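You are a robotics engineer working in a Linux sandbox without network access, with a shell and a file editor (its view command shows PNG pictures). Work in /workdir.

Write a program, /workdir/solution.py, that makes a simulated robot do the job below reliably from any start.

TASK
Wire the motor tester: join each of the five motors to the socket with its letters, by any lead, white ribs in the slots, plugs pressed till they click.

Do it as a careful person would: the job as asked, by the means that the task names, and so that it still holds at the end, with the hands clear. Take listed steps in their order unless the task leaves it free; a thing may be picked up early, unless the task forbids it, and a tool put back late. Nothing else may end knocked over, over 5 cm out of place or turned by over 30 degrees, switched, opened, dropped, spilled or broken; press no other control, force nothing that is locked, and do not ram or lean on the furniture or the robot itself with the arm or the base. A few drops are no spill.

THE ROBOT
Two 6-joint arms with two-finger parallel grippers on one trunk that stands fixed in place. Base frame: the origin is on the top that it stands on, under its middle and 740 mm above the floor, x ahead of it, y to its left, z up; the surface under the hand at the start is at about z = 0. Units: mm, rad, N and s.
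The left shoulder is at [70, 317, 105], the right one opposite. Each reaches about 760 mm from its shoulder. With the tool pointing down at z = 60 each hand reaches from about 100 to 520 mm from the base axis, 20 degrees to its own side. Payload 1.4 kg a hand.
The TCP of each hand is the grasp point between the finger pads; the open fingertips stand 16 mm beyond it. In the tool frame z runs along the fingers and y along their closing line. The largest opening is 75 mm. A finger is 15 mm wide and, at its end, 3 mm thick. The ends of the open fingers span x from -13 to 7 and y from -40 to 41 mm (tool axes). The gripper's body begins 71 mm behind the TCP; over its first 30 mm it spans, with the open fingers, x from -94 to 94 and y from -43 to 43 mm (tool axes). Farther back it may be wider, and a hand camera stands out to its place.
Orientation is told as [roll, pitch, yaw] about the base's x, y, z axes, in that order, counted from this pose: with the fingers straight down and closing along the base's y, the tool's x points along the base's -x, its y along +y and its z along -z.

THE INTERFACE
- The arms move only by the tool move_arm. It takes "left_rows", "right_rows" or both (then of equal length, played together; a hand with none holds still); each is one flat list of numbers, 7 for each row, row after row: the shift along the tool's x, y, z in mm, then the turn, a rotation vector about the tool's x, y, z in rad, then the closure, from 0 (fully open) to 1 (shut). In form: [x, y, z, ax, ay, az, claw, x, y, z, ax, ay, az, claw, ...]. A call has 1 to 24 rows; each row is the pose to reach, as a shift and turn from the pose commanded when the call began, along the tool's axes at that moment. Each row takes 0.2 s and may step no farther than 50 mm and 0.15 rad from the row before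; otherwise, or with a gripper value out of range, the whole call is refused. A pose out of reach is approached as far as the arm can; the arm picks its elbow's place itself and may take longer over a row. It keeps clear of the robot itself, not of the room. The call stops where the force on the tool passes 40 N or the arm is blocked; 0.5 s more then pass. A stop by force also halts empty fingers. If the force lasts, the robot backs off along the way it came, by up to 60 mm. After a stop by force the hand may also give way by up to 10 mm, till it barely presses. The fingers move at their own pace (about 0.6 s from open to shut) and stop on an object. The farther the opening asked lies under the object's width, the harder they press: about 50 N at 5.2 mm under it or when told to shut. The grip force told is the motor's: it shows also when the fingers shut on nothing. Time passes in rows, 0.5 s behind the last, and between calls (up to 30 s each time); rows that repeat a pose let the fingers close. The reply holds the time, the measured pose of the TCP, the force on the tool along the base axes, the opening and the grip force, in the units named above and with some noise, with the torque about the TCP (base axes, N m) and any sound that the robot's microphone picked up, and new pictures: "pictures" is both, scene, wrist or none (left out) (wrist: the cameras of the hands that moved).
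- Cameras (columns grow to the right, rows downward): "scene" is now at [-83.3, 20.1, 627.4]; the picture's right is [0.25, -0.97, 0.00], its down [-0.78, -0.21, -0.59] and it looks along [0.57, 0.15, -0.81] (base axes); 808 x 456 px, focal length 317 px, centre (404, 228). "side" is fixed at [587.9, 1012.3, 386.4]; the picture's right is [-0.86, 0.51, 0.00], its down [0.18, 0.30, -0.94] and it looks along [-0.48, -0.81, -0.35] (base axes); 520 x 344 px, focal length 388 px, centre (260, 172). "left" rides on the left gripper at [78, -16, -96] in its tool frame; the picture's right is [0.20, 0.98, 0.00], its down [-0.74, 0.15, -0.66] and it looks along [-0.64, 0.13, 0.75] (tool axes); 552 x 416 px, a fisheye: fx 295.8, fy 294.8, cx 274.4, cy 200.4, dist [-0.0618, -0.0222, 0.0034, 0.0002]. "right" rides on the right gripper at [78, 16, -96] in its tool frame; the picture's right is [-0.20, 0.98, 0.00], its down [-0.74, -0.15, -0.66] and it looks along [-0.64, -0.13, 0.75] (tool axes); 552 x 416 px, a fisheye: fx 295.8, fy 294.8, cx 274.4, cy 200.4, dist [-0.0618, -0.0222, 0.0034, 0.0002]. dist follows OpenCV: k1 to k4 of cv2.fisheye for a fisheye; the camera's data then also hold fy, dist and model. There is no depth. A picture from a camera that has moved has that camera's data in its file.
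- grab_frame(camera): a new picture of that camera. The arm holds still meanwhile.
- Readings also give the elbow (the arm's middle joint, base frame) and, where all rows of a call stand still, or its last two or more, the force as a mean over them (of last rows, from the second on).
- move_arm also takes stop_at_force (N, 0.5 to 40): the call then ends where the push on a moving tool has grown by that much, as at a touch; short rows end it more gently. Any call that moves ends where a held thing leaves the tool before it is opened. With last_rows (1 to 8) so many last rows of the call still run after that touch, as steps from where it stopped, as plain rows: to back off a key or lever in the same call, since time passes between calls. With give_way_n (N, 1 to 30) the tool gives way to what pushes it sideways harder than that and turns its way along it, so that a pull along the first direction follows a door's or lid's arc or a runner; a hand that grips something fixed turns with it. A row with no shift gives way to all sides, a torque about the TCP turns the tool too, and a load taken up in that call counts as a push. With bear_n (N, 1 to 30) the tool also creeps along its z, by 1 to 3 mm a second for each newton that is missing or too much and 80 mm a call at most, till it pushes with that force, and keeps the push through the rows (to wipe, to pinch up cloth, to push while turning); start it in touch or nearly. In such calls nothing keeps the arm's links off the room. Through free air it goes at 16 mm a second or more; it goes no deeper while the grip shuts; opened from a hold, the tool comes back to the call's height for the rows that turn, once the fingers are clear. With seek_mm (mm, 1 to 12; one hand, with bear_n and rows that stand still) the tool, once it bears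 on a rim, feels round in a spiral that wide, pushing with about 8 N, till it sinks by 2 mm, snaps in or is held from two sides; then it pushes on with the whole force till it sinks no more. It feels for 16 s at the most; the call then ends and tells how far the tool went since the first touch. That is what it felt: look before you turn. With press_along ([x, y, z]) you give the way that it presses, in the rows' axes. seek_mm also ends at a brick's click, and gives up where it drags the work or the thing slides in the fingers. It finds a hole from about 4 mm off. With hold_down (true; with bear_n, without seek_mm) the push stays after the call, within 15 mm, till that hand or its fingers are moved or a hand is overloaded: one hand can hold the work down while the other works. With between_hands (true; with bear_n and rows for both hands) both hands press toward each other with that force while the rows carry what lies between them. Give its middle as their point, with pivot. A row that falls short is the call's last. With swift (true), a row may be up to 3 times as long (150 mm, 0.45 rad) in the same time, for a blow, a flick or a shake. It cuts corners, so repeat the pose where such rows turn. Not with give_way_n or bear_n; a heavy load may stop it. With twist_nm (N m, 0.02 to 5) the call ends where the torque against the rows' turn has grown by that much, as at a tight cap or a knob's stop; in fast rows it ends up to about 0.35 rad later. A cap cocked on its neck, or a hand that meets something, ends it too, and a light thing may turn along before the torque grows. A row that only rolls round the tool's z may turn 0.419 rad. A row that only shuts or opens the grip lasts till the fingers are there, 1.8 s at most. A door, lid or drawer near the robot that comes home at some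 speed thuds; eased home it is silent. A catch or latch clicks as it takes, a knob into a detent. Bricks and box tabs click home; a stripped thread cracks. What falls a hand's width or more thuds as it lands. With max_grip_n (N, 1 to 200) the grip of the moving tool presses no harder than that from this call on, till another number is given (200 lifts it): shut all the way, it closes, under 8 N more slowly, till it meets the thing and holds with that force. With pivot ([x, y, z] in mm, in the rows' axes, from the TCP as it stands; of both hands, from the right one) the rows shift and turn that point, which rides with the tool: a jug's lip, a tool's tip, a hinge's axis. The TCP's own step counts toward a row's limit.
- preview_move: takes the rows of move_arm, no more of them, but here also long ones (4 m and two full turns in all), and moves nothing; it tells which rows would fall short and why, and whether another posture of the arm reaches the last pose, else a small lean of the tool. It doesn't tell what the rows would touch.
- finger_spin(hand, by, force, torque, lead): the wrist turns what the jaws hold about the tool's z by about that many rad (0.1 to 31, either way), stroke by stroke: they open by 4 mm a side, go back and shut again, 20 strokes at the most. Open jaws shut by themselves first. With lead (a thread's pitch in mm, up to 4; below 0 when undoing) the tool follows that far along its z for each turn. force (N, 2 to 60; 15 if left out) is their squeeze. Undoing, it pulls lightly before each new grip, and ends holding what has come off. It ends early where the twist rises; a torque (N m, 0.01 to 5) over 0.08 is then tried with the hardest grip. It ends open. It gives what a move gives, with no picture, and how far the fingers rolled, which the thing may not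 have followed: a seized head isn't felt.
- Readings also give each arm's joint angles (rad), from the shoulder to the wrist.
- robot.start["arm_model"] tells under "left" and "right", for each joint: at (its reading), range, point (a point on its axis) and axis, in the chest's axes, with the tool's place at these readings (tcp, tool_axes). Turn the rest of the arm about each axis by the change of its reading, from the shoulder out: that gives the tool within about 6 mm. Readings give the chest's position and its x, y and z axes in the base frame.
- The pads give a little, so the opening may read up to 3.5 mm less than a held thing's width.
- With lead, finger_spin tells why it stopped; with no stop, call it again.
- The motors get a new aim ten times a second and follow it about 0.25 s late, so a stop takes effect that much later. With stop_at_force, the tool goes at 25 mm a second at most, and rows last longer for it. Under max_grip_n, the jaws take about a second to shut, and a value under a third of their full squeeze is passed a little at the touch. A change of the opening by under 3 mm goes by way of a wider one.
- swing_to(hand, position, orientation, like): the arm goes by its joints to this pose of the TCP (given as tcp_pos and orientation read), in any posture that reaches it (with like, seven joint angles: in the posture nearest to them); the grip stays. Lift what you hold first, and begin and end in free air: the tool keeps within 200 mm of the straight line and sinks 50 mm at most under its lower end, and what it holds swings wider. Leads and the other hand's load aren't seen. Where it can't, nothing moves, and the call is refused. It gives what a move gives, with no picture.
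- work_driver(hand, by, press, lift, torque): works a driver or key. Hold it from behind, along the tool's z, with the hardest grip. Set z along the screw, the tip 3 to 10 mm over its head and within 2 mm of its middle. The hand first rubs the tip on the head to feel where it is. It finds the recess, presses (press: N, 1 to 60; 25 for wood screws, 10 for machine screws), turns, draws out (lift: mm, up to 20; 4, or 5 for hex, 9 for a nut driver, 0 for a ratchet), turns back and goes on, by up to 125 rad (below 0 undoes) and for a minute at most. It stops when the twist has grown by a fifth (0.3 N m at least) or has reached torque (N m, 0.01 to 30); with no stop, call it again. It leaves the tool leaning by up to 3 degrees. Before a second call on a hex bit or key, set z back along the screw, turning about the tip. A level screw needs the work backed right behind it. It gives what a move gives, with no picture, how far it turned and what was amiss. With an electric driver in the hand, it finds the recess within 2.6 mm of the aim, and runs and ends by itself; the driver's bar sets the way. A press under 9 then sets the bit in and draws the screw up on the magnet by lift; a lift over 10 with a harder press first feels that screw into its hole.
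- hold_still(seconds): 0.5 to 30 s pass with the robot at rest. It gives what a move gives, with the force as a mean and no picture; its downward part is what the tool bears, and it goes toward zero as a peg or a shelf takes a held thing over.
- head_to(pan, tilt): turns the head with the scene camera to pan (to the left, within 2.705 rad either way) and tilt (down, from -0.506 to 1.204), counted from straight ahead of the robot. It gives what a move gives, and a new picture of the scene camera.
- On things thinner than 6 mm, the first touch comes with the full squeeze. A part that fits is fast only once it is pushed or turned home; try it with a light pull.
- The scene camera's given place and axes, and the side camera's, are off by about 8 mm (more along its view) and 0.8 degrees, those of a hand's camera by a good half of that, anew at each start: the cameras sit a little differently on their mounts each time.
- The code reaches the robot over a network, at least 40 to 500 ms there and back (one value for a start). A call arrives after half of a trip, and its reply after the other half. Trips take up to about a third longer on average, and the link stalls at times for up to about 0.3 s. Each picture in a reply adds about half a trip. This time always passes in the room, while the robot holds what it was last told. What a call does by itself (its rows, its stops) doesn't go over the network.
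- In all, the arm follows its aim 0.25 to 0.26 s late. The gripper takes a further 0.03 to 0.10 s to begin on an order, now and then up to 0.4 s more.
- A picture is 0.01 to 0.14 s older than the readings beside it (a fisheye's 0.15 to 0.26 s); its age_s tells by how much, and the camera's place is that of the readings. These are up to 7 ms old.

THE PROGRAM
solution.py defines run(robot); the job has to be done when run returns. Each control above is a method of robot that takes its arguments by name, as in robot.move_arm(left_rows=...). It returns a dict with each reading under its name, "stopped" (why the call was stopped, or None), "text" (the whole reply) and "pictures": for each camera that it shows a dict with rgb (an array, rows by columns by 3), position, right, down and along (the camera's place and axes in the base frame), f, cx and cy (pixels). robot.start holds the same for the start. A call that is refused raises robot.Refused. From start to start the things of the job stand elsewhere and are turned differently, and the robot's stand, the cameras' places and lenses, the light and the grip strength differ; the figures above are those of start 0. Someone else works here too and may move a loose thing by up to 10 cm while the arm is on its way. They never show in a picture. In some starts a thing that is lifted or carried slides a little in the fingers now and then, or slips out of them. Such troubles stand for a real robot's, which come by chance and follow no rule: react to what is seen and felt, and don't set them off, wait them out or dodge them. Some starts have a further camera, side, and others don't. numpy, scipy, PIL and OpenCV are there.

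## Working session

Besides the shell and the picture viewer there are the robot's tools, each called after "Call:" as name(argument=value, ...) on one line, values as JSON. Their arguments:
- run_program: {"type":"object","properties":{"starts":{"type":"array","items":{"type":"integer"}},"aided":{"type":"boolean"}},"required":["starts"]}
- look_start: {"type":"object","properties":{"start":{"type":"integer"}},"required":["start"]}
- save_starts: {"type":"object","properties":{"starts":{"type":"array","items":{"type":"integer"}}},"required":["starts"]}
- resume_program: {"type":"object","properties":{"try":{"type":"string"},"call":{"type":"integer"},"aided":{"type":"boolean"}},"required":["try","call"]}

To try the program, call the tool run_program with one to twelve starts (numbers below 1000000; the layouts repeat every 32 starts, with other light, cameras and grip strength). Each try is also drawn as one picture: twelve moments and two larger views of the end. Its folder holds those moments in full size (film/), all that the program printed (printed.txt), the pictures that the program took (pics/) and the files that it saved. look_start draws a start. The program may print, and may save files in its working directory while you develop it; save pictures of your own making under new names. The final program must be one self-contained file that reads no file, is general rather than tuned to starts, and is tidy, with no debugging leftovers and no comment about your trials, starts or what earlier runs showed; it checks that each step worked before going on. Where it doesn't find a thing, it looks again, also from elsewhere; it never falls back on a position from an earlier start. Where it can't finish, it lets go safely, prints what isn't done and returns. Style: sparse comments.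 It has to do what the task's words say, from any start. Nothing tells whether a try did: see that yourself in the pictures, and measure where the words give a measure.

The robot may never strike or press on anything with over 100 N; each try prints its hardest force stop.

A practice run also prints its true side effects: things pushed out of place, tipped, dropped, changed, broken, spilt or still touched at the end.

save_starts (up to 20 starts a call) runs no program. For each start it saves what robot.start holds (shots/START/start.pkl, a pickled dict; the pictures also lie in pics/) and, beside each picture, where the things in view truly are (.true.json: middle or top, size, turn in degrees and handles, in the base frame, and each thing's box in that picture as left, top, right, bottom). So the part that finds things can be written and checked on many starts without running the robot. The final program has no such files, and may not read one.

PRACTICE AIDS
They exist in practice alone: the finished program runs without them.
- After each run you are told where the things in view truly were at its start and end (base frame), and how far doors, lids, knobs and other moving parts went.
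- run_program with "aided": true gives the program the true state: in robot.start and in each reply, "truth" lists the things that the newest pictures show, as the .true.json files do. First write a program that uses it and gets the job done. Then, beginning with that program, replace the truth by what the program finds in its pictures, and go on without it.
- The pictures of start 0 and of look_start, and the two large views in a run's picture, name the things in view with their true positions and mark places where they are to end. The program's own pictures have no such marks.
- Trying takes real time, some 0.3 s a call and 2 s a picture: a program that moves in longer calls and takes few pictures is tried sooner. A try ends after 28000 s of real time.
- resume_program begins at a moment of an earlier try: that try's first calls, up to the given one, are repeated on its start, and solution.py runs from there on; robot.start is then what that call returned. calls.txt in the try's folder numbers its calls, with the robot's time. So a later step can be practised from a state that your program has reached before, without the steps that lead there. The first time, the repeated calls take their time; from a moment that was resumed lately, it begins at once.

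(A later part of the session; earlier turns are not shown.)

View /workdir/v/a.png

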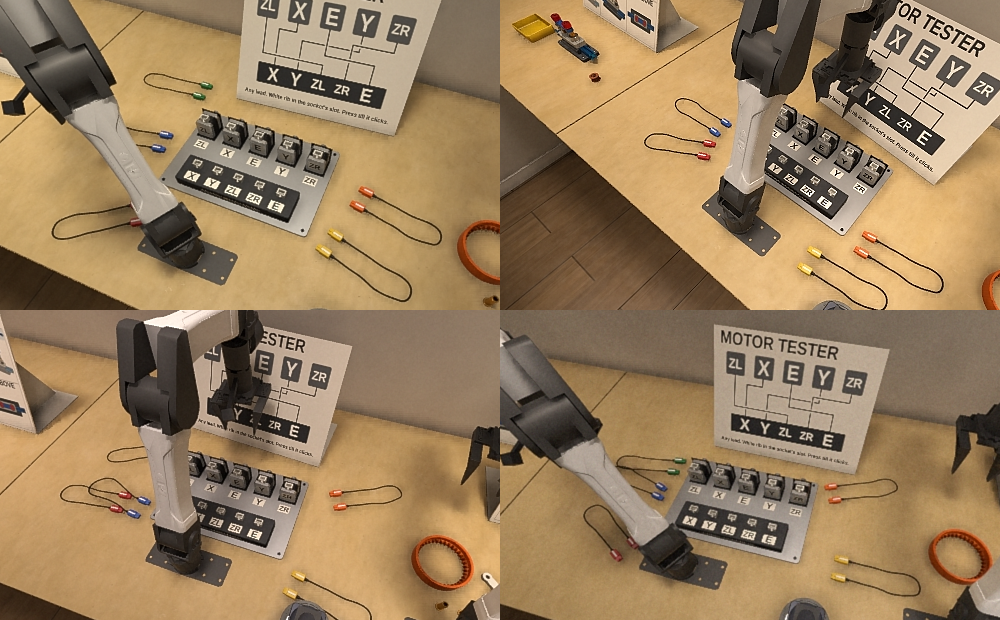

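```bash
cd /workdir; wc -l src/*.py; cat b.sh lg.sh
```

```text
    46 src/arm0.py
    33 src/base0.py
   181 src/board.py
    35 src/dbg.py
    40 src/exp0.py
    52 src/geo.py
     2 src/k0.py
   114 src/s0_geo.py
    93 src/s1_vis.py
   147 src/s2_board.py
   257 src/s3_plug.py
   245 src/s4_arm.py
   214 src/s5_plan.py
   397 src/s6_job.py
   104 src/vis.py
    22 src/x0.py
    53 src/x1.py
    26 src/x2.py
    11 src/x3.py
    41 src/x4.py
  2113 total
#!/bin/bash
# dev build: parts + debug helpers + stdin
cd /workdir; cat src/s[0-9]*.py src/dbg.py - > solution.py
#!/bin/bash
# condensed log: lg.sh RUN START [from] [to]
grep -v "^    go\|   fix\|  cal " runs/$1_start$2/log.txt | awk '/^      snap/{printf " #%s", $2; next} {printf "\n%s", $0}' | sed 's/np.float[0-9]*//g; s/  */ /g; s/\[ /[/g; s/\. / /g; s/\.\]/]/g; s/ \]/]/g; s/\([ \[-]\)0\./\1./g; s/<\[[-0-9 ]*\(4[789]\|69\|70\)\] y-\(8[789]\|9[012]\) t[0-6]>//g; s/sight \[[^]]*\]//' | grep -v "${X:-zzzz}" | cut -c1-${W:-170} | sed -n "${3:-1},${4:-9999}p"
```

```bash
cd /workdir; cat src/s0_geo.py src/s4_arm.py
```

```text
"""Wires the motor tester with the left arm.

Each plug is picked up where it lies, stood upright between the fingers against the end of the socket box,
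and pressed into its socket under the hand camera. All poses are in the tester's frame (mm, rad).
"""
import cv2
import numpy as np
from scipy.optimize import linear_sum_assignment
from scipy.spatial.transform import Rotation

UP = np.array([0.0, 0.0, 1.0])
rad = np.radians
norm = np.linalg.norm


# ---------------------------------------------------------------- geometry
def rot(v):
    return cv2.Rodrigues(np.asarray(v, float))[0]


def rotvec(R):
    return Rotation.from_matrix(R).as_rotvec()


def pose(R=None, p=(0, 0, 0)):
    M = np.eye(4)
    M[:3, 3] = p
    if R is not None:
        M[:3, :3] = R
    return M


def inv(M):
    return pose(M[:3, :3].T, -M[:3, :3].T @ M[:3, 3])


def apply(M, P):
    return np.asarray(P, float) @ M[:3, :3].T + M[:3, 3]


def twist(x):
    return pose(rot(x[3:6]), x[:3])


def untwist(M):
    return np.r_[M[:3, 3], rotvec(M[:3, :3])]


def shifted(M, d):
    return pose(M[:3, :3], M[:3, 3] + d)


def unit(v):
    return np.asarray(v, float) / (norm(v) + 1e-12)


def from_segment(p, a, b):
    return norm(p - a - np.clip((p - a) @ (b - a) / ((b - a) @ (b - a)), 0, 1) * (b - a))


def heading(angle):
    return np.array([np.cos(angle), np.sin(angle), 0.0])


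def axes(x, z):
    """Rotation with this z axis and its x axis as near to x as can be."""
    z = unit(z)
    x = unit(x - (x @ z) * z)
    return np.array([x, np.cross(z, x), z]).T


def leaning(towards, lean):
    """Tool pointing down with the camera on this side; a positive lean swings the fingertips that way."""
    h = unit([towards[0], towards[1], 0.0])
    return axes(UP * np.sin(lean) + h * np.cos(lean), h * np.sin(lean) - UP * np.cos(lean))


def camera_pose(cam):
    return pose(axes(np.array(cam['right'], float), cam['along']), cam['position'])


def project(cam, P):
    P = np.asarray(P, float)
    if 'dist' not in cam:
        return P[..., :2] / np.maximum(P[..., 2:], 1e-3) * cam['f'] + [cam['cx'], cam['cy']]
    r = np.hypot(P[..., 0], P[..., 1]) + 1e-9
    t = np.minimum(np.arctan2(r, P[..., 2]), 1.5)
    d = t * np.polyval([*cam['dist'][::-1], 1], t * t) / r
    return np.stack([cam['f'] * d * P[..., 0] + cam['cx'], cam['fy'] * d * P[..., 1] + cam['cy']], -1)


def ray(cam, U):
    U = np.asarray(U, float)
    x, y = (U[..., 0] - cam['cx']) / cam['f'], (U[..., 1] - cam['cy']) / cam.get('fy', cam['f'])
    d = np.hypot(x, y) + 1e-9
    t = np.arctan(d)
    if 'dist' in cam:
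        for _ in range(10):
            t = d / np.polyval([*cam['dist'][::-1], 1], np.minimum(t * t, 2.2))
    return np.stack([np.sin(t) * x / d, np.sin(t) * y / d, np.cos(t)], -1)


def gauss_newton(residual, x, robust=0, scale=1.0, rounds=4):
    """Least squares; the first `robust` residuals get Cauchy weights. Gives x, the residuals and the weighted Jacobian."""
    x = np.array(x, float)
    for _ in range(rounds):
        r = residual(x)
        w = np.ones(len(r))
        w[:robust] = (1 + (r[:robust] / scale) ** 2) ** -0.5
        J = np.array([(residual(x + 1e-5 * e) - r) / 1e-5 for e in np.eye(len(x))]).T * w[:, None]
        x -= np.linalg.solve(J.T @ J + 1e-9 * np.eye(len(x)), J.T @ (r * w))
    return x, residual(x), J


# ---------------------------------------------------------------- the arm
JOINTS = [0, 1, 3, 4, 5, 6]
FRICTION = np.array([5.0, 9.0, 10.0, 7.0, 7.0, 7.0]) / 1000
STIFFNESS = np.array([80.0, 80, 80, 10, 10, 10]) * 1000
MASSES = [(1, 0.8), (1, 0.4), (2, 0.5), (2, 0.4), (3, 0.4), (5, 0.9)]


class Chain:
    """The left arm's kinematics as its motors read them, in the base frame."""

    def __init__(self, start):
        model, chest = start['arm_model']['left'], np.array(start['chest position'], float)
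        self.zero, self.range, self.points, self.axes = (np.array(model[k], float)[JOINTS] for k in ('at', 'range', 'point', 'axis'))
        self.points += chest
        self.axes /= norm(self.axes, axis=1, keepdims=True)
        self.tool = pose(axes(np.array(model['tool_axes'][0]), model['tool_axes'][2]), chest + model['tcp'])

    def links(self, q):
        M, A, P = np.eye(4), [], []
        for axis, point, angle in zip(self.axes, self.points, q - self.zero):
            A.append(M[:3, :3] @ axis)
            P.append(M[:3, :3] @ point + M[:3, 3])
            R = rot(axis * angle)
            M = M @ pose(R, point - R @ point)
        return M @ self.tool, np.array(A), np.array(P)

    def forward(self, q):
        return self.links(q)[0]

    def inverse(self, G, q):
        """Joint angles near q that give G, whatever the joints' ranges; None if there are none."""
        for _ in range(40):
            M, A, P = self.links(q)
            miss = np.r_[(G[:3, 3] - M[:3, 3]) / 200, rotvec(G[:3, :3] @ M[:3, :3].T)]
            if np.abs(miss).max() < 1e-4:
                return q
            J = np.vstack([np.cross(A, M[:3, 3] - P).T / 200, A.T])
            step = np.linalg.solve(J.T @ J + 1e-4 * np.eye(6), J.T @ miss)
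            q = q + step * min(1, 0.5 / np.abs(step).max())
        return None

    def seed(self, G):
        """Joint angles to start the search for G from."""
        out = np.arctan2(*(G[:3, 3] - self.points[0])[1::-1])
        return np.array([-out, 0.2, 1.9, 1.2, np.pi / 2, (np.arctan2(G[1, 0], G[0, 0]) - out) % (2 * np.pi) - np.pi])

    def room(self, q):
        """How much nearer (mm) the hand may come to its own shoulder."""
        M, _, (foot, shoulder, elbow, *_) = self.links(q)
        camera, tcp, *sides = apply(M, [[78, -16, -96], [0, 0, 0], [0, 40, -85], [0, -40, -85]])
        return min(norm(camera - shoulder) - 75, from_segment(camera, shoulder, elbow) - 62,
                   from_segment(tcp, foot * [1, 1, 0], foot) - 102, *(from_segment(p, shoulder, elbow) - 73 for p in sides))

    def slack(self, q):
        """Distance of the joints from their nearest stop."""
        return min((q - self.range[:, 0]).min(), (self.range[:, 1] - q).min())

    def load(self, q):
        """Rough torque of the arm's own weight at each joint."""
        M, A, P = self.links(q)
        centres = [(P[1] + P[2]) / 2, P[2], (P[2] + P[3]) / 2, P[3], P[4], apply(M, [0, 0, -110])]
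        levers = np.array(centres)[:, None] - P
        weights = np.array([[m * (k <= last) for k in range(6)] for last, m in MASSES]) * 9.81e-3
        return (weights * (levers[..., 0] * A[:, 1] - levers[..., 1] * A[:, 0])).sum(0)


class Calibration:
    """Where the tool and its camera truly are, fitted to the hand camera's views of the tester.

    Unknowns: the base's pose, the joints' offsets, their sag under load and the camera's mount.
    """
    MEAN = np.r_[0, 0, 0, 0, -0.018, 0, np.zeros(6), 0.001, 0.003, 0.007, 0.015, np.zeros(6)]
    SPREAD = np.r_[20, 12, 5, 0.008, 0.008, 0.03, 0.01, 0.015, 0.025, 0.07, 0.035, 0.035,
                   0.0005, 0.002, 0.005, 0.006, 0.8, 0.8, 0.8, 0.007, 0.007, 0.007]
    SCATTER = np.diag(np.repeat([0.5, 0.0025], 3) ** 2)

    def __init__(self, chain, board, mount):
        self.chain, self.board, self.first_mount, self.views = chain, board, mount, []
        self.x = np.zeros(len(self.MEAN))
        self.base, self.offsets, self.sag, self.mount = self.unpack(self.x)

    def unpack(self, x):
        mount = self.first_mount @ pose(rot(x[19:22]))
        return inv(self.board) @ twist(x[:6]), x[6:12], np.r_[0, x[12:16], 0], shifted(mount, x[16:19])

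    def tool(self, q):
        return self.base @ self.chain.forward(q + self.offsets + self.sag * self.chain.load(q))

    def joints(self, G):
        G = inv(self.base) @ G
        true = self.chain.inverse(G, self.chain.seed(G))
        return None if true is None else true - self.offsets - self.sag * self.chain.load(true - self.offsets)

    def add(self, q, X, information):
        values, vectors = np.linalg.eigh(information @ np.linalg.inv(np.eye(6) + self.SCATTER @ information))
        self.views.append((q, self.chain.load(q), inv(X), (vectors * np.sqrt(np.maximum(values, 0))).T))
        self.views = self.views[:8] + self.views[8:][-24:]

        def residual(x):
            base, offsets, sag, mount = self.unpack(x)
            misses = [root @ untwist(inv(base @ self.chain.forward(q + offsets + sag * load) @ mount) @ seen)
                      for q, load, seen, root in self.views]
            return np.r_[np.ravel(misses), (x - self.MEAN) / self.SPREAD]
        few = len(self.views) < 5
        self.x = gauss_newton(residual, self.x, 6 * len(self.views), 30 if few else 3, 4 if few else 1)[0]
        self.base, self.offsets, self.sag, self.mount = self.unpack(self.x)


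class Blocked(Exception):
    """The arm was stopped or could not get where it was sent."""


class Arm:
    def __init__(self, robot, board):
        self.robot, self.chain, self.sounds = robot, Chain(robot.start), ''
        self.read(robot.start)
        self.command, self.claw = self.q, 1 - min(self.width, 75) / 75
        self.lag = np.array([-FRICTION, FRICTION])
        mount = inv(self.chain.forward(self.q)) @ camera_pose(robot.start['pictures']['left'])
        self.calibration = Calibration(self.chain, board, mount)
        self.synchronise()

    def read(self, reply):
        R = Rotation.from_euler('xyz', reply['left_orientation']).as_matrix() @ np.diag([-1.0, 1, -1])
        q = np.array(reply['left_joint angles'])[JOINTS]
        exact = self.chain.inverse(pose(R, reply['left_tcp_pos']), q)
        self.q = q if exact is None else exact
        self.width, self.reply = reply['left_grip_width'], reply
        self.picture = reply['pictures'].get('left')
        self.sounds += str(reply.get('heard') or '')

    def synchronise(self):
        """Make the commanded pose, from which rows count, the one that was last read."""
        self.command, reply = self.q, self.reply
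        try:
            self.read(self.robot.swing_to(hand='left', position=reply['left_tcp_pos'], orientation=reply['left_orientation'],
                                          like=reply['left_joint angles']))
        except self.robot.Refused:
            dbg('swing refused')
            pass

    @property
    def tool(self):
        return self.calibration.tool(self.q)

    @property
    def foot(self):
        return apply(self.calibration.base, self.chain.points[0]) * [1, 1, 0]

    def reaches(self, G, slack=0.04):
        q = self.calibration.joints(G)
        return q is not None and self.chain.slack(q) > slack and self.chain.room(q) > 0

    def eased(self, G):
        """A pose near G that the arm can take."""
        for _ in range(25):
            q, out = self.calibration.joints(G), unit((G[:3, 3] - self.foot) * [1, 1, 0])
            if q is None:
                G = pose(rot(np.cross(out, UP) * 0.08) @ G[:3, :3], G[:3, 3] - 8 * out)
            elif q[3] > self.chain.range[3, 1] - 0.03:
                G = pose(rot(np.cross(out, UP) * (q[3] - self.chain.range[3, 1] + 0.04)) @ G[:3, :3], G[:3, 3])
            elif self.chain.room(q) < 4:
                G = shifted(G, out * (8 - self.chain.room(q)))
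            else:
                break
        return G

    def follow(self, path, width=None, look=False, rest=0, **options):
        """Run through these joint angles."""
        if width is not None:
            self.claw = 1 - width / 75
        path = list(path) + [path[-1]] * (rest + 2 * look)
        while path:
            part, path = path[:24], path[24:]
            back = inv(self.chain.forward(self.command))
            rows = [float(v) for q in part for v in (*untwist(back @ self.chain.forward(q)), self.claw)]
            self.read(self.robot.move_arm(left_rows=rows, pictures='wrist' if look and not path else 'none', **options))
            self.command = part[-1]
            if self.reply['stopped'] or 'out of reach' in self.reply['text']:
                reason = self.reply['stopped'] or 'out of reach'
                self.synchronise()
                raise Blocked(reason)

    def between(self, a, b, step=35.0, turn=0.13):
        """Joint angles from a to b, close enough to each other to be rows."""
        n = 1
        while True:
            path = [a + (b - a) * k / n for k in range(n + 1)]
            poses = [self.chain.forward(q) for q in path]
            moves = np.array([untwist(inv(u) @ v) for u, v in zip(poses, poses[1:])])
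            over = max(norm(moves[:, :3], axis=1).max() / step, norm(moves[:, 3:], axis=1).max() / turn)
            if over <= 1:
                return path[1:]
            n = max(n + 1, int(n * over))

    def aim(self, q, start, force):
        """The command that brings the soft joints from `start` to rest at q, with the fingertips exerting this force."""
        M, A, P = self.chain.links(q + self.calibration.offsets)
        torque = np.cross(A, apply(M, [0, 0, 30]) - P) @ (force @ self.calibration.base[:3, :3])
        rising = np.clip((q - start) / 0.003 + 0.5, 0, 1)
        q = q + (1 - rising) * self.lag[0] + rising * self.lag[1] + torque / STIFFNESS
        return np.clip(q, self.chain.range[:, 0] + 0.004, self.chain.range[:, 1] - 0.004)

    def go(self, poses, step=35.0, turn=0.13, forces=None, free=True, **options):
        """Move through these poses of the tool; step and turn, per row, may be given for each of them.

        A move that ends in free air tells how far each joint trails its command.
        """
        path, last, n, ways = [self.command], self.q, len(poses), np.zeros(6)
        for G, force, s, t in zip(poses, np.zeros((n, 3)) if forces is None else forces, *np.broadcast_arrays(step, turn, range(n))[:2]):
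            q = self.calibration.joints(G)
            if q is None:
                raise Blocked('out of reach')
            path += self.between(path[-1], self.aim(q, last, force), s, t)
            last, ways = q, q - last
        self.follow(path[1:], **options)
        dbg('    go', 'q', (self.q * 1000).round(), 'way', (ways * 1000).round(), 'lag', ((self.command - self.q) * 1000).round(1), 'err', (self.tool - poses[-1])[:3, 3], 'F' * (forces is not None))
        if free and forces is None:
            for k, sign in enumerate((-1, 1)):
                lag = sign * np.clip(sign * (self.command - self.q), 0.3 * FRICTION, 4 * FRICTION)
                self.lag[k] = np.where(sign * ways > 0.002, lag, self.lag[k])

    def settle(self, G, tolerance):
        for _ in range(2):
            if norm(apply(self.tool, [0, 0, 12]) - apply(G, [0, 0, 12])) > tolerance:
                self.go([G], step=5)

    def route(self, G, height):
        """Poses that lead up from here, across at this height, and to above G."""
        ends = [self.eased(shifted(M, UP * max(0, height - M[2, 3]))) for M in (self.tool, G)]
        a, b = (self.calibration.joints(M) for M in ends)
        if a is None or b is None:
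            raise Blocked('out of reach')
        n = int(np.abs(b - a).max() / 0.45) + 1
        across = [self.calibration.tool(a + (b - a) * k / n) for k in range(1, n)]
        return [ends[0]] + [self.eased(shifted(M, UP * max(0, height - M[2, 3]))) for M in across] + [ends[1]]

    def travel(self, G, height, **options):
        poses = self.route(G, height)
        self.go(poses + [G], step=[35] * len(poses) + [22], **options)

    def grip(self, width, **options):
        self.follow([self.command], width=width, rest=1, **options)
```

```bash
cd /workdir; cat src/s6_job.py src/dbg.py
```

```text
# ---------------------------------------------------------------- the job
LIGHT_GRIP, FIRM_GRIP = 3, 40
CLEAR_HEIGHT = 190.0
ATTEMPTS = 3
SURVEY = [((-45, 80, 150), 180), ((-45, -100, 150), 160), ((-70, -260, 140), 130), ((-70, 260, 140), 215), ((-20, 0, 130), 180)]
SEARCH = [((-10, 270, 150), 270), ((-10, -270, 150), 90), ((-110, 300, 150), 200), ((-110, -300, 150), 140), ((-45, 0, 170), 180),
          ((90, 110, 170), 200), ((90, -110, 170), 160), ((-150, 200, 150), 270), ((-150, -200, 150), 90)]


class Failed(Exception):
    """A step did not work; the plug has to be looked for again."""


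class Wiring:
    def __init__(self, robot):
        self.robot, self.marks = robot, landmarks({})
        self.seated, self.sightings, self.bench = {}, {colour: [] for colour in HUES}, None
        self.laid = []
        self.arm = Arm(robot, self.find_tester())
        self.plan = Planner(self.arm, self.seated)
        self.calibrate()

    # ---- seeing
    def find_tester(self):
        picture, (pan, tilt) = self.robot.start['pictures']['scene'], self.robot.start['head pan, tilt']
        best = search_board(picture, self.marks)
        for turn in (0.25, 0.5, -0.2):
            if best[0] > 0.7:
                break
            best = max(best, search_board(self.robot.head_to(pan=pan + turn, tilt=tilt)['pictures']['scene'], self.marks),
                       key=lambda b: b[0])
        if best[0] < 0.35:
            raise Failed('the tester is not in sight')
        return best[1]

    def visit(self, place, angle, **options):
        G = self.arm.eased(pose(leaning(heading(rad(angle)), 0), place))
        self.arm.travel(G, CLEAR_HEIGHT if self.seated else 145, look=True, **options)

    def calibrate(self):
        """Look over the tester and the leads; fit the camera's mount and the arm's errors, and read the letters."""
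        arm, c, shots, fixes = self.arm, self.arm.calibration, [], []
        for place, angle in SURVEY:
            self.visit(place, angle, width=30)
            shots.append((arm.q, arm.picture))
        colours = [b for b in (bench_colour(p['rgb']) for _, p in shots) if b is not None]
        self.bench = np.median(colours, 0)
        X, share = fit_fingers(arm.picture, np.max([p['rgb'] for _, p in shots], 0), inv(c.mount), arm.width, self.bench)
        if share > 0.5:
            c.first_mount = c.mount = inv(X)
        dbg('fingers', share, c.mount[:3, 3], self.bench)
        for k in [0, 1, 4, 2, 3] + list(range(5, 5 + len(SEARCH))):
            if k >= len(shots):
                self.visit(*SEARCH[(k - 1) % len(SEARCH)])
                shots.append((arm.q, arm.picture))
            q, picture = shots[k]
            reach, doubt = (30, (15, 0.07)) if len(fixes) < 2 else (12, (6, 0.03))
            fix = track_board(picture, inv(c.tool(q) @ c.mount), self.marks, reach, doubt)
            dbg('  cal', k, fix and fix[2], fix and untwist(inv(c.tool(q) @ c.mount) @ inv(fix[0])) * [1, 1, 1, 57, 57, 57])
            if fix and fix[2] >= 6:
                c.add(q, *fix[:2])
                fixes.append((picture, fix[0]))
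            self.names = read_names(fixes) if k >= 3 and k != 4 and len(fixes) >= 3 else None
            if self.names:
                break
        else:
            raise Failed("the tester's letters can't be read")
        self.marks = landmarks(self.names)
        for q, picture in shots:
            self.note(View(picture, c.tool(q) @ c.mount, self.bench, finger_hulls(picture, inv(c.mount), arm.width)))

    def note(self, view):
        """Remember where loose plugs show in this view, and forget the places that it shows empty."""
        eye = view.C[:3, 3]
        taken = view.pixels(np.array([seated_pose(s)[:3, 3] + 5 * UP for s in self.seated]).reshape(-1, 3))
        for colour, places in self.sightings.items():
            if list(self.seated.values()).count(colour) == 2:
                places.clear()
                continue
            found = [p for p in view.patches(colour) if abs(p[0]) < 300 and abs(p[1]) < 440 and p[1] > self.arm.foot[1] - 490
                     and not (norm(taken - view.pixels(p), axis=1) < 14 * view.cam['f'] / norm(p - eye)).any()]
            kept = [o for o in places if all(norm(o - p) > 24 for p in found) and not (view.shows(o) and norm(o - eye) < 330)]
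            places[:] = found + kept

    def view(self, held=False):
        """The last picture, placed by the tester where that shows; with the tool's pose by the same reckoning."""
        arm, c = self.arm, self.arm.calibration
        C = arm.tool @ c.mount
        fix = track_board(arm.picture, inv(C), self.marks, 4, (1.5, 0.008)) or track_board(arm.picture, inv(C), self.marks, 9, (4, 0.02))
        dbg('   fix', fix and fix[2], fix and untwist(inv(C) @ inv(fix[0])) * [1, 1, 1, 57, 57, 57], 'call', ncall())
        if fix and fix[2] >= 4:
            c.add(arm.q, *fix[:2])
        self.seen_tool = inv(fix[0]) @ inv(c.mount) if fix else arm.tool
        view = View(arm.picture, arm.tool @ c.mount, self.bench, finger_hulls(arm.picture, inv(c.mount), arm.width))
        if not held:
            self.note(view)
        return view

    def see_hold(self, colour, guesses):
        arm = self.arm
        if not 10 < arm.width < 17.5:
            raise Failed(f'the fingers stand {arm.width} mm apart')
        mount = arm.calibration.mount
        view = View(arm.picture, mount, self.bench, finger_hulls(arm.picture, inv(mount), arm.width, (-1,)))
        hold, match = fit_hold(view, colour, guesses)
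        other = fit_hold(view, colour, [Hold(hold.middle, hold.swing, (hold.roll + 2) % 4)])[1]  # dbg
        dbg('  held', hold.middle, round(deg(hold.swing)), hold.roll, round(match, 2), f'({other:.2f})', 'w', arm.width, arm.reply['left_finger_force'], truth(self, colour))
        snap(view, hold.pose, f'held {match:.2f}', self, colour)
        if match < 0.35:
            raise Failed('no plug shows between the fingers')
        return hold

    def examine(self, colour, p):
        """(pose, views) of the loose plugs of this colour about p, from close by and from more sides till the rib shows."""
        arm, views, guesses = self.arm, [], []
        towards = first = unit(arm.foot - p * [1, 1, 0])
        for look in range(3):
            G = self.plan.lookout(p, towards)
            if G is None:
                break
            near = norm((G - arm.tool)[:2, 3]) < 60 or not self.seated or min(abs(G[1, 3]), abs(arm.tool[1, 3])) > 170 and look
            arm.travel(G, max(G[2, 3] + 30, 120) if near else CLEAR_HEIGHT, width=70, look=True)
            self.sightings[colour] = [o for o in self.sightings[colour] if norm(o - p) > 30]
            before = list(self.sightings[colour])
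            view = self.view()
            spots = [o for o in self.sightings[colour] if not any(o is b for b in before) and norm(o - p) < (45 if views else 110)]
            spots = sorted(spots, key=lambda o: norm(o - p))[:1 if views else 2]
            if not spots and not views:
                break
            views = [view] + views if spots else views
            found = [identify_plug(views, colour, guess_plug(view, colour, o) + guesses) for o in spots]
            for f in found:  # dbg
                P, m = f[0]  # dbg
                dbg('  plug', P[:3, 3], 'nose', P[:3, 2], 'rib', P[:3, 0], round(m, 2), [round(v.rib_evidence(colour, P), 2) for v in views], truth(self, colour)); snap(view, P, f'plug{look} {m:.2f}', self, colour)
            sure = [(f[0][0], views) for f in found if plain_to_see(views, colour, f)]
            if sure:
                return sure
            if found:
                P, match = found[0][0]
                p, guesses = P[:3, 3], distinct_axes(found[0])
            if match < 0.35:
                break
            if look == 2 and match > 0.5:
                return [(P, views)]
            towards = rot([0, 0, (-1) ** look * np.sign(first[1] or 1) * rad(80)]) @ first
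        self.sightings[colour] = [o for o in self.sightings[colour] if norm(o - p) > 30]
        return []

    def find(self, colour, anchor):
        """Loose plugs of this colour: first where they were last seen, then anywhere."""
        centre = anchor if anchor is not None else np.mean(self.sightings[colour] or [np.zeros(3)], 0)
        for place in [None] + sorted(SEARCH, key=lambda s: norm((s[0] - centre)[:2])):
            if place:
                self.visit(*place, width=70)
                self.view()
            for _ in range(3):
                likely = [p for p in self.sightings[colour] if anchor is None or norm(p - anchor) < 380]
                found = likely and self.examine(colour, likely[0])
                if found:
                    return found
        raise Failed(f'no loose {colour} plug is in sight')

    def rise(self, view, socket):
        """How far (mm) the plug in this socket stands above its seat, and how well it matches."""
        P, colour = seated_pose(socket), self.seated[socket]
        fits = [fit_plug([view], colour, lambda x: shifted(P, x + start * UP), np.zeros(3), lambda x: x * [4, 4, 0.05]) + (start,)
                for start in (0, 5)]
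        x, match, start = max(fits, key=lambda f: f[1])
        dbg('  rise', socket, x + start * UP, round(match, 2), truth(self, colour)); snap(view, shifted(P, x + start * UP), f'seat {match:.2f}', self, colour)
        return x[2] + start, match

    # ---- handling
    def pick(self, colour, P, views, hold):
        """Take the plug lightly, looking again on the way down, for the hand may push its lead."""
        arm, gap = self.arm, height_over_support(P)
        afloat = gap if gap > 4 and len(views) > 1 else 0.0
        heights = [36, 12]
        for look in range(6):
            grasp = self.plan.grasp_pose(P, hold.swing, hold.roll)
            if grasp is None or not arm.reaches(grasp[0], 0.015):
                choice = min(self.plan.grasps(P), default=None,
                             key=lambda g: g[0] + 9 * (g[2].roll != hold.roll) + 2 * abs(g[2].swing - hold.swing))
                if choice is None or choice[2].roll != hold.roll:
                    raise Failed('the plug has moved to where it cannot be taken this way')
                grasp = choice[1:]
            G, hold = grasp[:2]
            if not heights:
                break
            height = heights.pop(0)
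            if look == 0:
                arm.travel(shifted(G, height * UP), max(G[2, 3] + height + 35, arm.tool[2, 3]), width=36, look=True)
            else:
                arm.go([shifted(G, height * UP)], step=10, width=28, look=True)
            view = self.view()
            starts = [P] + [slid(view, pose(P[:3, :3], o), P[2, 3]) for o in view.patches(colour) if norm(o - P[:3, 3]) < 25]
            Q, match = max((refit_plug([view], colour, S, (0.05, 0.05, 0.05, 10, 10, 14), 2.0, afloat=afloat) for S in starts),
                           key=lambda f: f[1])
            dbg('  near', Q[:3, 3], Q[:3, 2], Q[:3, 0], round(match, 2), 'gap', round(height_over_support(Q), 1), truth(self, colour))
            snap(view, Q, f'near {match:.2f}', self, colour)
            if match < 0.45:
                raise Failed('the plug is not where it was')
            if not heights and look < 4 and norm(apply(Q, [0, 0, -14]) - apply(P, [0, 0, -14])) > 4:
                heights = [10]
            P = Q
        arm.go([G], step=5, width=26)
        arm.settle(G, 1.2)
        dbg('  down', (arm.tool - G)[:3, 3], hold.middle, arm.reply['left_contact_force'], truth(self, colour))
        G = arm.tool
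        arm.grip(0, max_grip_n=LIGHT_GRIP)
        if arm.width > 17.5:
            dbg('  stalled', arm.width)
            arm.go([shifted(G, 1.2 * UP)], free=False)
            arm.grip(0)
        self.sightings[colour].insert(0, P[:3, 3])
        if not 10 < arm.width < 17.5:
            raise Failed(f'the fingers closed to {arm.width} mm')
        middle = apply(inv(G), P[:3, 3])
        arm.go([arm.eased(shifted(G, 35 * UP))], step=12, look=True)
        self.sightings[colour] = [o for o in self.sightings[colour] if norm(o - P[:3, 3]) > 24]
        roll = hold.roll
        if abs(arm.width + 0.3 - hold.width) > 1.8:
            turned = {(roll + k) % 4: rolled(P, k * np.pi / 2) for k in (-1, 1)}
            roll = max(turned, key=lambda r: sum(v.rib_evidence(colour, turned[r]) for v in views)
                       + 0.5 * (G @ Hold(middle, hold.swing, r).pose)[:3, 0] @ P[:3, 0])
        return self.see_hold(colour, [Hold(middle + [d, 0, 0], hold.swing, roll) for d in (0, -3, 3)])

    def carry(self, G, hold, **options):
        self.arm.travel(G, self.plan.headroom(G, hold), **options)

    def stand_up(self, colour, hold, socket, anchor):
        """Turn the lightly held plug against a wall of the tester until it suits the socket."""
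        arm, swings = self.arm, self.plan.swings(socket, hold.roll)
        for push in (3.0, 4.0, 5.5):
            if not swings or fits(hold.swing, swings):
                break
            goal = middle_swing(swings)
            pivot = self.plan.pivot(hold, goal, arm.tool[:3, 3], socket, anchor)
            if pivot is None:
                break
            _, poses, inward = pivot
            dbg('  pivot', round(pivot[0], 2), poses[0][:3, 3], inward, 'goal', round(deg(goal)), deg(np.array(swings))[[0, -1]])
            start = shifted(poses[0], -7 * inward)
            self.carry(start, hold)
            arm.settle(start, 2.5)
            arm.go([poses[0]] + poses, step=5, turn=0.08, forces=[0 * inward] + [push * inward] * len(poses), rest=1)
            dbg('  wall', (arm.tool - poses[-1])[:3, 3], deg(rotvec(poses[-1][:3, :3].T @ arm.tool[:3, :3])), truth(self, colour))
            away = shifted(poses[-1], -7 * inward)
            arm.go([poses[-1], away, arm.eased(shifted(away, 35 * UP))], step=[8, 8, 20], look=True)
            turned = [hold.swung(goal + (hold.swing - goal) * t) for t in (-0.15, 0, 0.2, 0.5, 0.8)]
            hold = self.see_hold(colour, [Hold(h.middle + [d, 0, 0], h.swing, h.roll) for h in turned for d in (0, -4, 4)])
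        return hold, swings

    def lay_down(self, colour, hold, anchor):
        arm = self.arm
        avoid = [p for c, places in self.sightings.items() if c != colour for p in places[:2]] + self.laid[-3:]
        G = self.plan.resting_place(hold, anchor, avoid)
        if G is None:
            raise Failed('no place to lay the plug')
        dbg('  lay', G[:3, 3], G[:3, 0])
        self.carry(shifted(G, 12 * UP), hold)
        arm.go([G], step=6, free=False)
        self.laid.append(apply(G, hold.middle))
        self.sightings[colour].insert(0, self.laid[-1])
        self.let_go()

    def let_go(self):
        arm = self.arm
        arm.grip(max(arm.width, 16) + 10, max_grip_n=FIRM_GRIP)
        G = arm.tool
        back = unit(G[:3, 0] * [1, 1, 0]) * 30
        arm.go([shifted(G, 25 * UP), arm.eased(shifted(G, 60 * UP))], step=[12, 25])
        arm.go([arm.eased(shifted(G, 90 * UP + back))], width=70, look=True)
        return self.view()

    def press_in(self, colour, hold, socket, swings):
        """Bring the nose into the socket along the camera's line of sight, and press till it clicks."""
        arm, rim = self.arm, SOCKETS[socket]

        def tool_at(depth, sight=UP):
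            swing = np.clip(hold.swing, min(swings), max(swings))
            R = SOCKET_AXES @ Hold(hold.middle, swing, hold.roll).pose[:3, :3].T
            return pose(R, rim - sight * depth / sight[2] - R @ hold.nose)

        def measure():
            self.view(held=True)
            guesses = [Hold(hold.middle + d, hold.swing + s, hold.roll)
                       for d, s in (([0, 0, 0], 0), ([4, 0, 0], 0.2), ([-4, 0, 0], -0.2), ([0, 0, 3], 0))]
            return self.see_hold(colour, guesses)
        sight = unit(tool_at(0)[:3, :3] @ (arm.calibration.mount[:3, 3] - hold.nose))
        arm.grip(0, max_grip_n=FIRM_GRIP)
        self.carry(tool_at(-18, sight), hold, look=True)
        for attempt in range(3):
            hold = measure()
            if min(abs(hold.swing - s) for s in swings) > rad(10):
                raise Failed('the plug has turned in the fingers')
            for _ in range(3):
                arm.go([arm.tool @ inv(self.seen_tool) @ tool_at(-6, sight)], step=6, look=True)
                hold = measure()
                eye = (self.seen_tool @ arm.calibration.mount)[:3, 3]
                d = apply(self.seen_tool, hold.nose) - eye
                miss = eye + d * (rim[2] - eye[2]) / d[2] - rim
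                dbg('  miss', miss, 'nose', eye + d - rim, 'sight', sight)
                if norm(miss) < 1.3:
                    break
            local, arm.sounds = arm.tool @ inv(self.seen_tool), arm.sounds.replace('snap', '')
            over = sight * [1, 1, 0] / -sight[2] * 2.5
            poses = [tool_at(0, sight), tool_at(5, sight), shifted(tool_at(6), over), tool_at(9), tool_at(10)]
            poses = [local @ G for G in poses]
            arm.go(poses, step=4, forces=np.outer([0, 1, 6, 11, 15], -UP), rest=1)
            if 'snap' not in arm.sounds:
                arm.go(poses[-1:], step=4, forces=[-21 * UP], rest=1)
            dbg('  pressed', arm.sounds, apply(inv(local) @ arm.tool, hold.nose) - rim, arm.reply['left_contact_force'], truth(self, colour))
            if 'snap' in arm.sounds:
                self.seated[socket] = colour
                arm.go([arm.tool], forces=[-3 * UP], step=8)
                return self.rise(self.let_go(), socket)
            arm.go([arm.tool, local @ tool_at(-6), local @ tool_at(-16, sight)], step=8, look=True)
        raise Failed('the plug does not click')

    def choose(self, found, socket, anchor):
        """The easiest of these plugs. Of a lead's two, the one is taken that leaves the other on the outer side."""
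        options = []
        for P, views in found:
            choice = self.plan.choose(P, socket, anchor)
            if choice:
                twisted = sum((Q - P)[:3, 3] @ P[:3, 1] * P[1, 3] < -2000 for Q, _ in found)
                options.append((choice[0] + 2.0 * twisted, *choice[1:], P, views))
        if not options:
            raise Failed('the plug is out of reach')
        return min(options, key=lambda o: o[0])

    def plug_in(self, colour, socket):
        """Seat a loose plug of this colour in the socket."""
        for attempt in range(ATTEMPTS):
            anchor = next((SOCKETS[s] for s, c in self.seated.items() if c == colour), None)
            hold = None
            dbg('==', colour, socket, attempt, 't', self.arm.reply['clock'], 'call', ncall())
            try:
                cost, planned, usable, P, views = self.choose(self.find(colour, anchor), socket, anchor)
                dbg('  grasp', round(cost, 2), round(deg(planned.swing)), planned.roll, usable)
                hold = self.pick(colour, P, views, planned)
                if usable:
                    hold, swings = self.stand_up(colour, hold, socket, anchor)
                    if swings and fits(hold.swing, swings):
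                        return self.press_in(colour, hold, socket, swings)
                self.lay_down(colour, hold, anchor)
            except (Failed, Blocked) as trouble:
                print(f'{self.names[socket]}, {colour} lead: {trouble}')
                dbg('  !!', trouble)
                if socket in self.seated:
                    return
                self.recover(colour, hold, anchor)
        raise Failed(f'the {colour} lead could not be plugged in at {self.names[socket]}')

    def recover(self, colour, hold, anchor):
        """Put down what is in the hand, and get clear."""
        try:
            if hold is not None and 10 < self.arm.width < 17.5:
                self.arm.go([self.arm.eased(shifted(self.arm.tool, 25 * UP))], step=10)
                return self.lay_down(colour, hold, anchor)
        except (Failed, Blocked):
            pass
        try:
            self.let_go()
        except Blocked:
            pass

    def wire(self):
        pairs = sorted(([s for s in SOCKETS if self.names[s] == name] for name in NAMES), key=lambda pair: abs(SOCKETS[pair[1]][1]))
        places = {colour: np.median(seen[:4] or [np.zeros(3)], 0) for colour, seen in self.sightings.items()}
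        cost = [[sum(norm(SOCKETS[s] - p) ** 2 for s in pair) + 2 * min(norm(SOCKETS[s] - p) ** 2 for s in pair)
                 for p in places.values()] for pair in pairs]
        colours = [list(places)[j] for j in linear_sum_assignment(cost)[1]]
        dbg({c: np.round(s).tolist() for c, s in self.sightings.items()}, colours, 'foot', self.arm.foot)
        for pair, colour in zip(pairs, colours):
            side = np.sign(places[colour][1])
            for socket in sorted(pair, key=lambda s: -side * SOCKETS[s][1]):
                try:
                    self.plug_in(colour, socket)
                except Failed as trouble:
                    print(trouble)
                    break

    def park(self):
        self.arm.travel(self.arm.eased(pose(leaning([-1, -1], 0), (-40, 290, 240))), 240)


def run(robot):
    try:
        job = Wiring(robot)
    except (Failed, Blocked) as trouble:
        return print('Nothing is wired:', trouble)
    try:  # dbg
        job.wire()
    except TimeUp: pass  # dbg
    except Exception: import traceback; traceback.print_exc(); dbg(traceback.format_exc())  # dbg
    finish(job)  # dbg
import pickle as _pickle, time as _time
np.set_printoptions(suppress=True,precision=1,linewidth=250)
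_log=[]; _snaps=[]; _n=[0]; CAP=1e9
class TimeUp(BaseException): pass
def dbg(*a):
    open('log.txt','a').write(' '.join(str(x) for x in a)+'\n')
def deg(x): return np.degrees(x)
def ncall(): return _n[0]
_read=Arm.read
def _read2(self,reply):
    _read(self,reply); _n[0]+=reply is not self.robot.start
    if reply.get('heard'): dbg('  HEARD',reply['heard'],'call',_n[0])
    if reply['clock']>CAP and self.width>40: raise TimeUp()
Arm.read=_read2
def truths(job,col):
    B=inv(job.arm.calibration.board)
    return [(apply(B,t['centre']),t['yaw'],t['tilt']) for t in job.arm.reply.get('truth',[]) if t['name']==col+' lead plug']
def truth(job,col):
    return ' '.join(f"<{c.round()} y{y:.0f} t{t}>" for c,y,t in truths(job,col))
def draw(v,P,r=45,s=3,text='',parts=None):
    m=v.pixels(P[:3,3]).round().astype(int); im=cv2.copyMakeBorder(np.ascontiguousarray(v.cam['rgb'][...,::-1]),r,r,r,r,0); m=np.clip(m,0,np.array(v.cam['rgb'].shape[1::-1])-1)
    t=cv2.resize(im[m[1]:m[1]+2*r,m[0]:m[0]+2*r],None,fx=s,fy=s,interpolation=cv2.INTER_CUBIC); X=v.X@P; t=(255*(t/255.)**.75).astype(np.uint8)
    for V in parts or PLUG+[RELIEF]+[RIB]*int(-X[:3,0]@X[:3,3]>0):
        h=hull(v.cam,apply(X,V)); cv2.polylines(t,[np.int32(((h[1]-m+r+.5)*s-.5)*16)],True,(0,255,255),1,cv2.LINE_AA,4)
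    cv2.putText(t,text,(3,14),0,.45,(255,255,255),1); return t
def snap(v,P,text,job,col):
    n=len(_snaps); _snaps.append(n); cv2.imwrite(f'snap{n:03d}.jpg',draw(v,P,s=2,text=f'{n} {text}')); dbg('      snap',n)
    d=dict(n=n,text=text,cam={k:x for k,x in v.cam.items() if k!='rgb'},call=_n[0],C=v.C,bench=v.bench,hidden=v.hidden,P=P,colour=col,truth=truths(job,col),
           tool=job.arm.tool,seen=getattr(job,'seen_tool',None),width=job.arm.width,seated=dict(job.seated),mount=job.arm.calibration.mount,clock=job.arm.reply['clock'])
    _pickle.dump(d,open('views.pkl','ab'))
def finish(job):
    print('seated',len(job.seated),'t',job.arm.reply['clock']); dbg('END seated',len(job.seated),'t',job.arm.reply['clock'])
    job.robot.grab_frame(camera='scene')
    try: job.robot.grab_frame(camera='side')
    except Exception: pass
```

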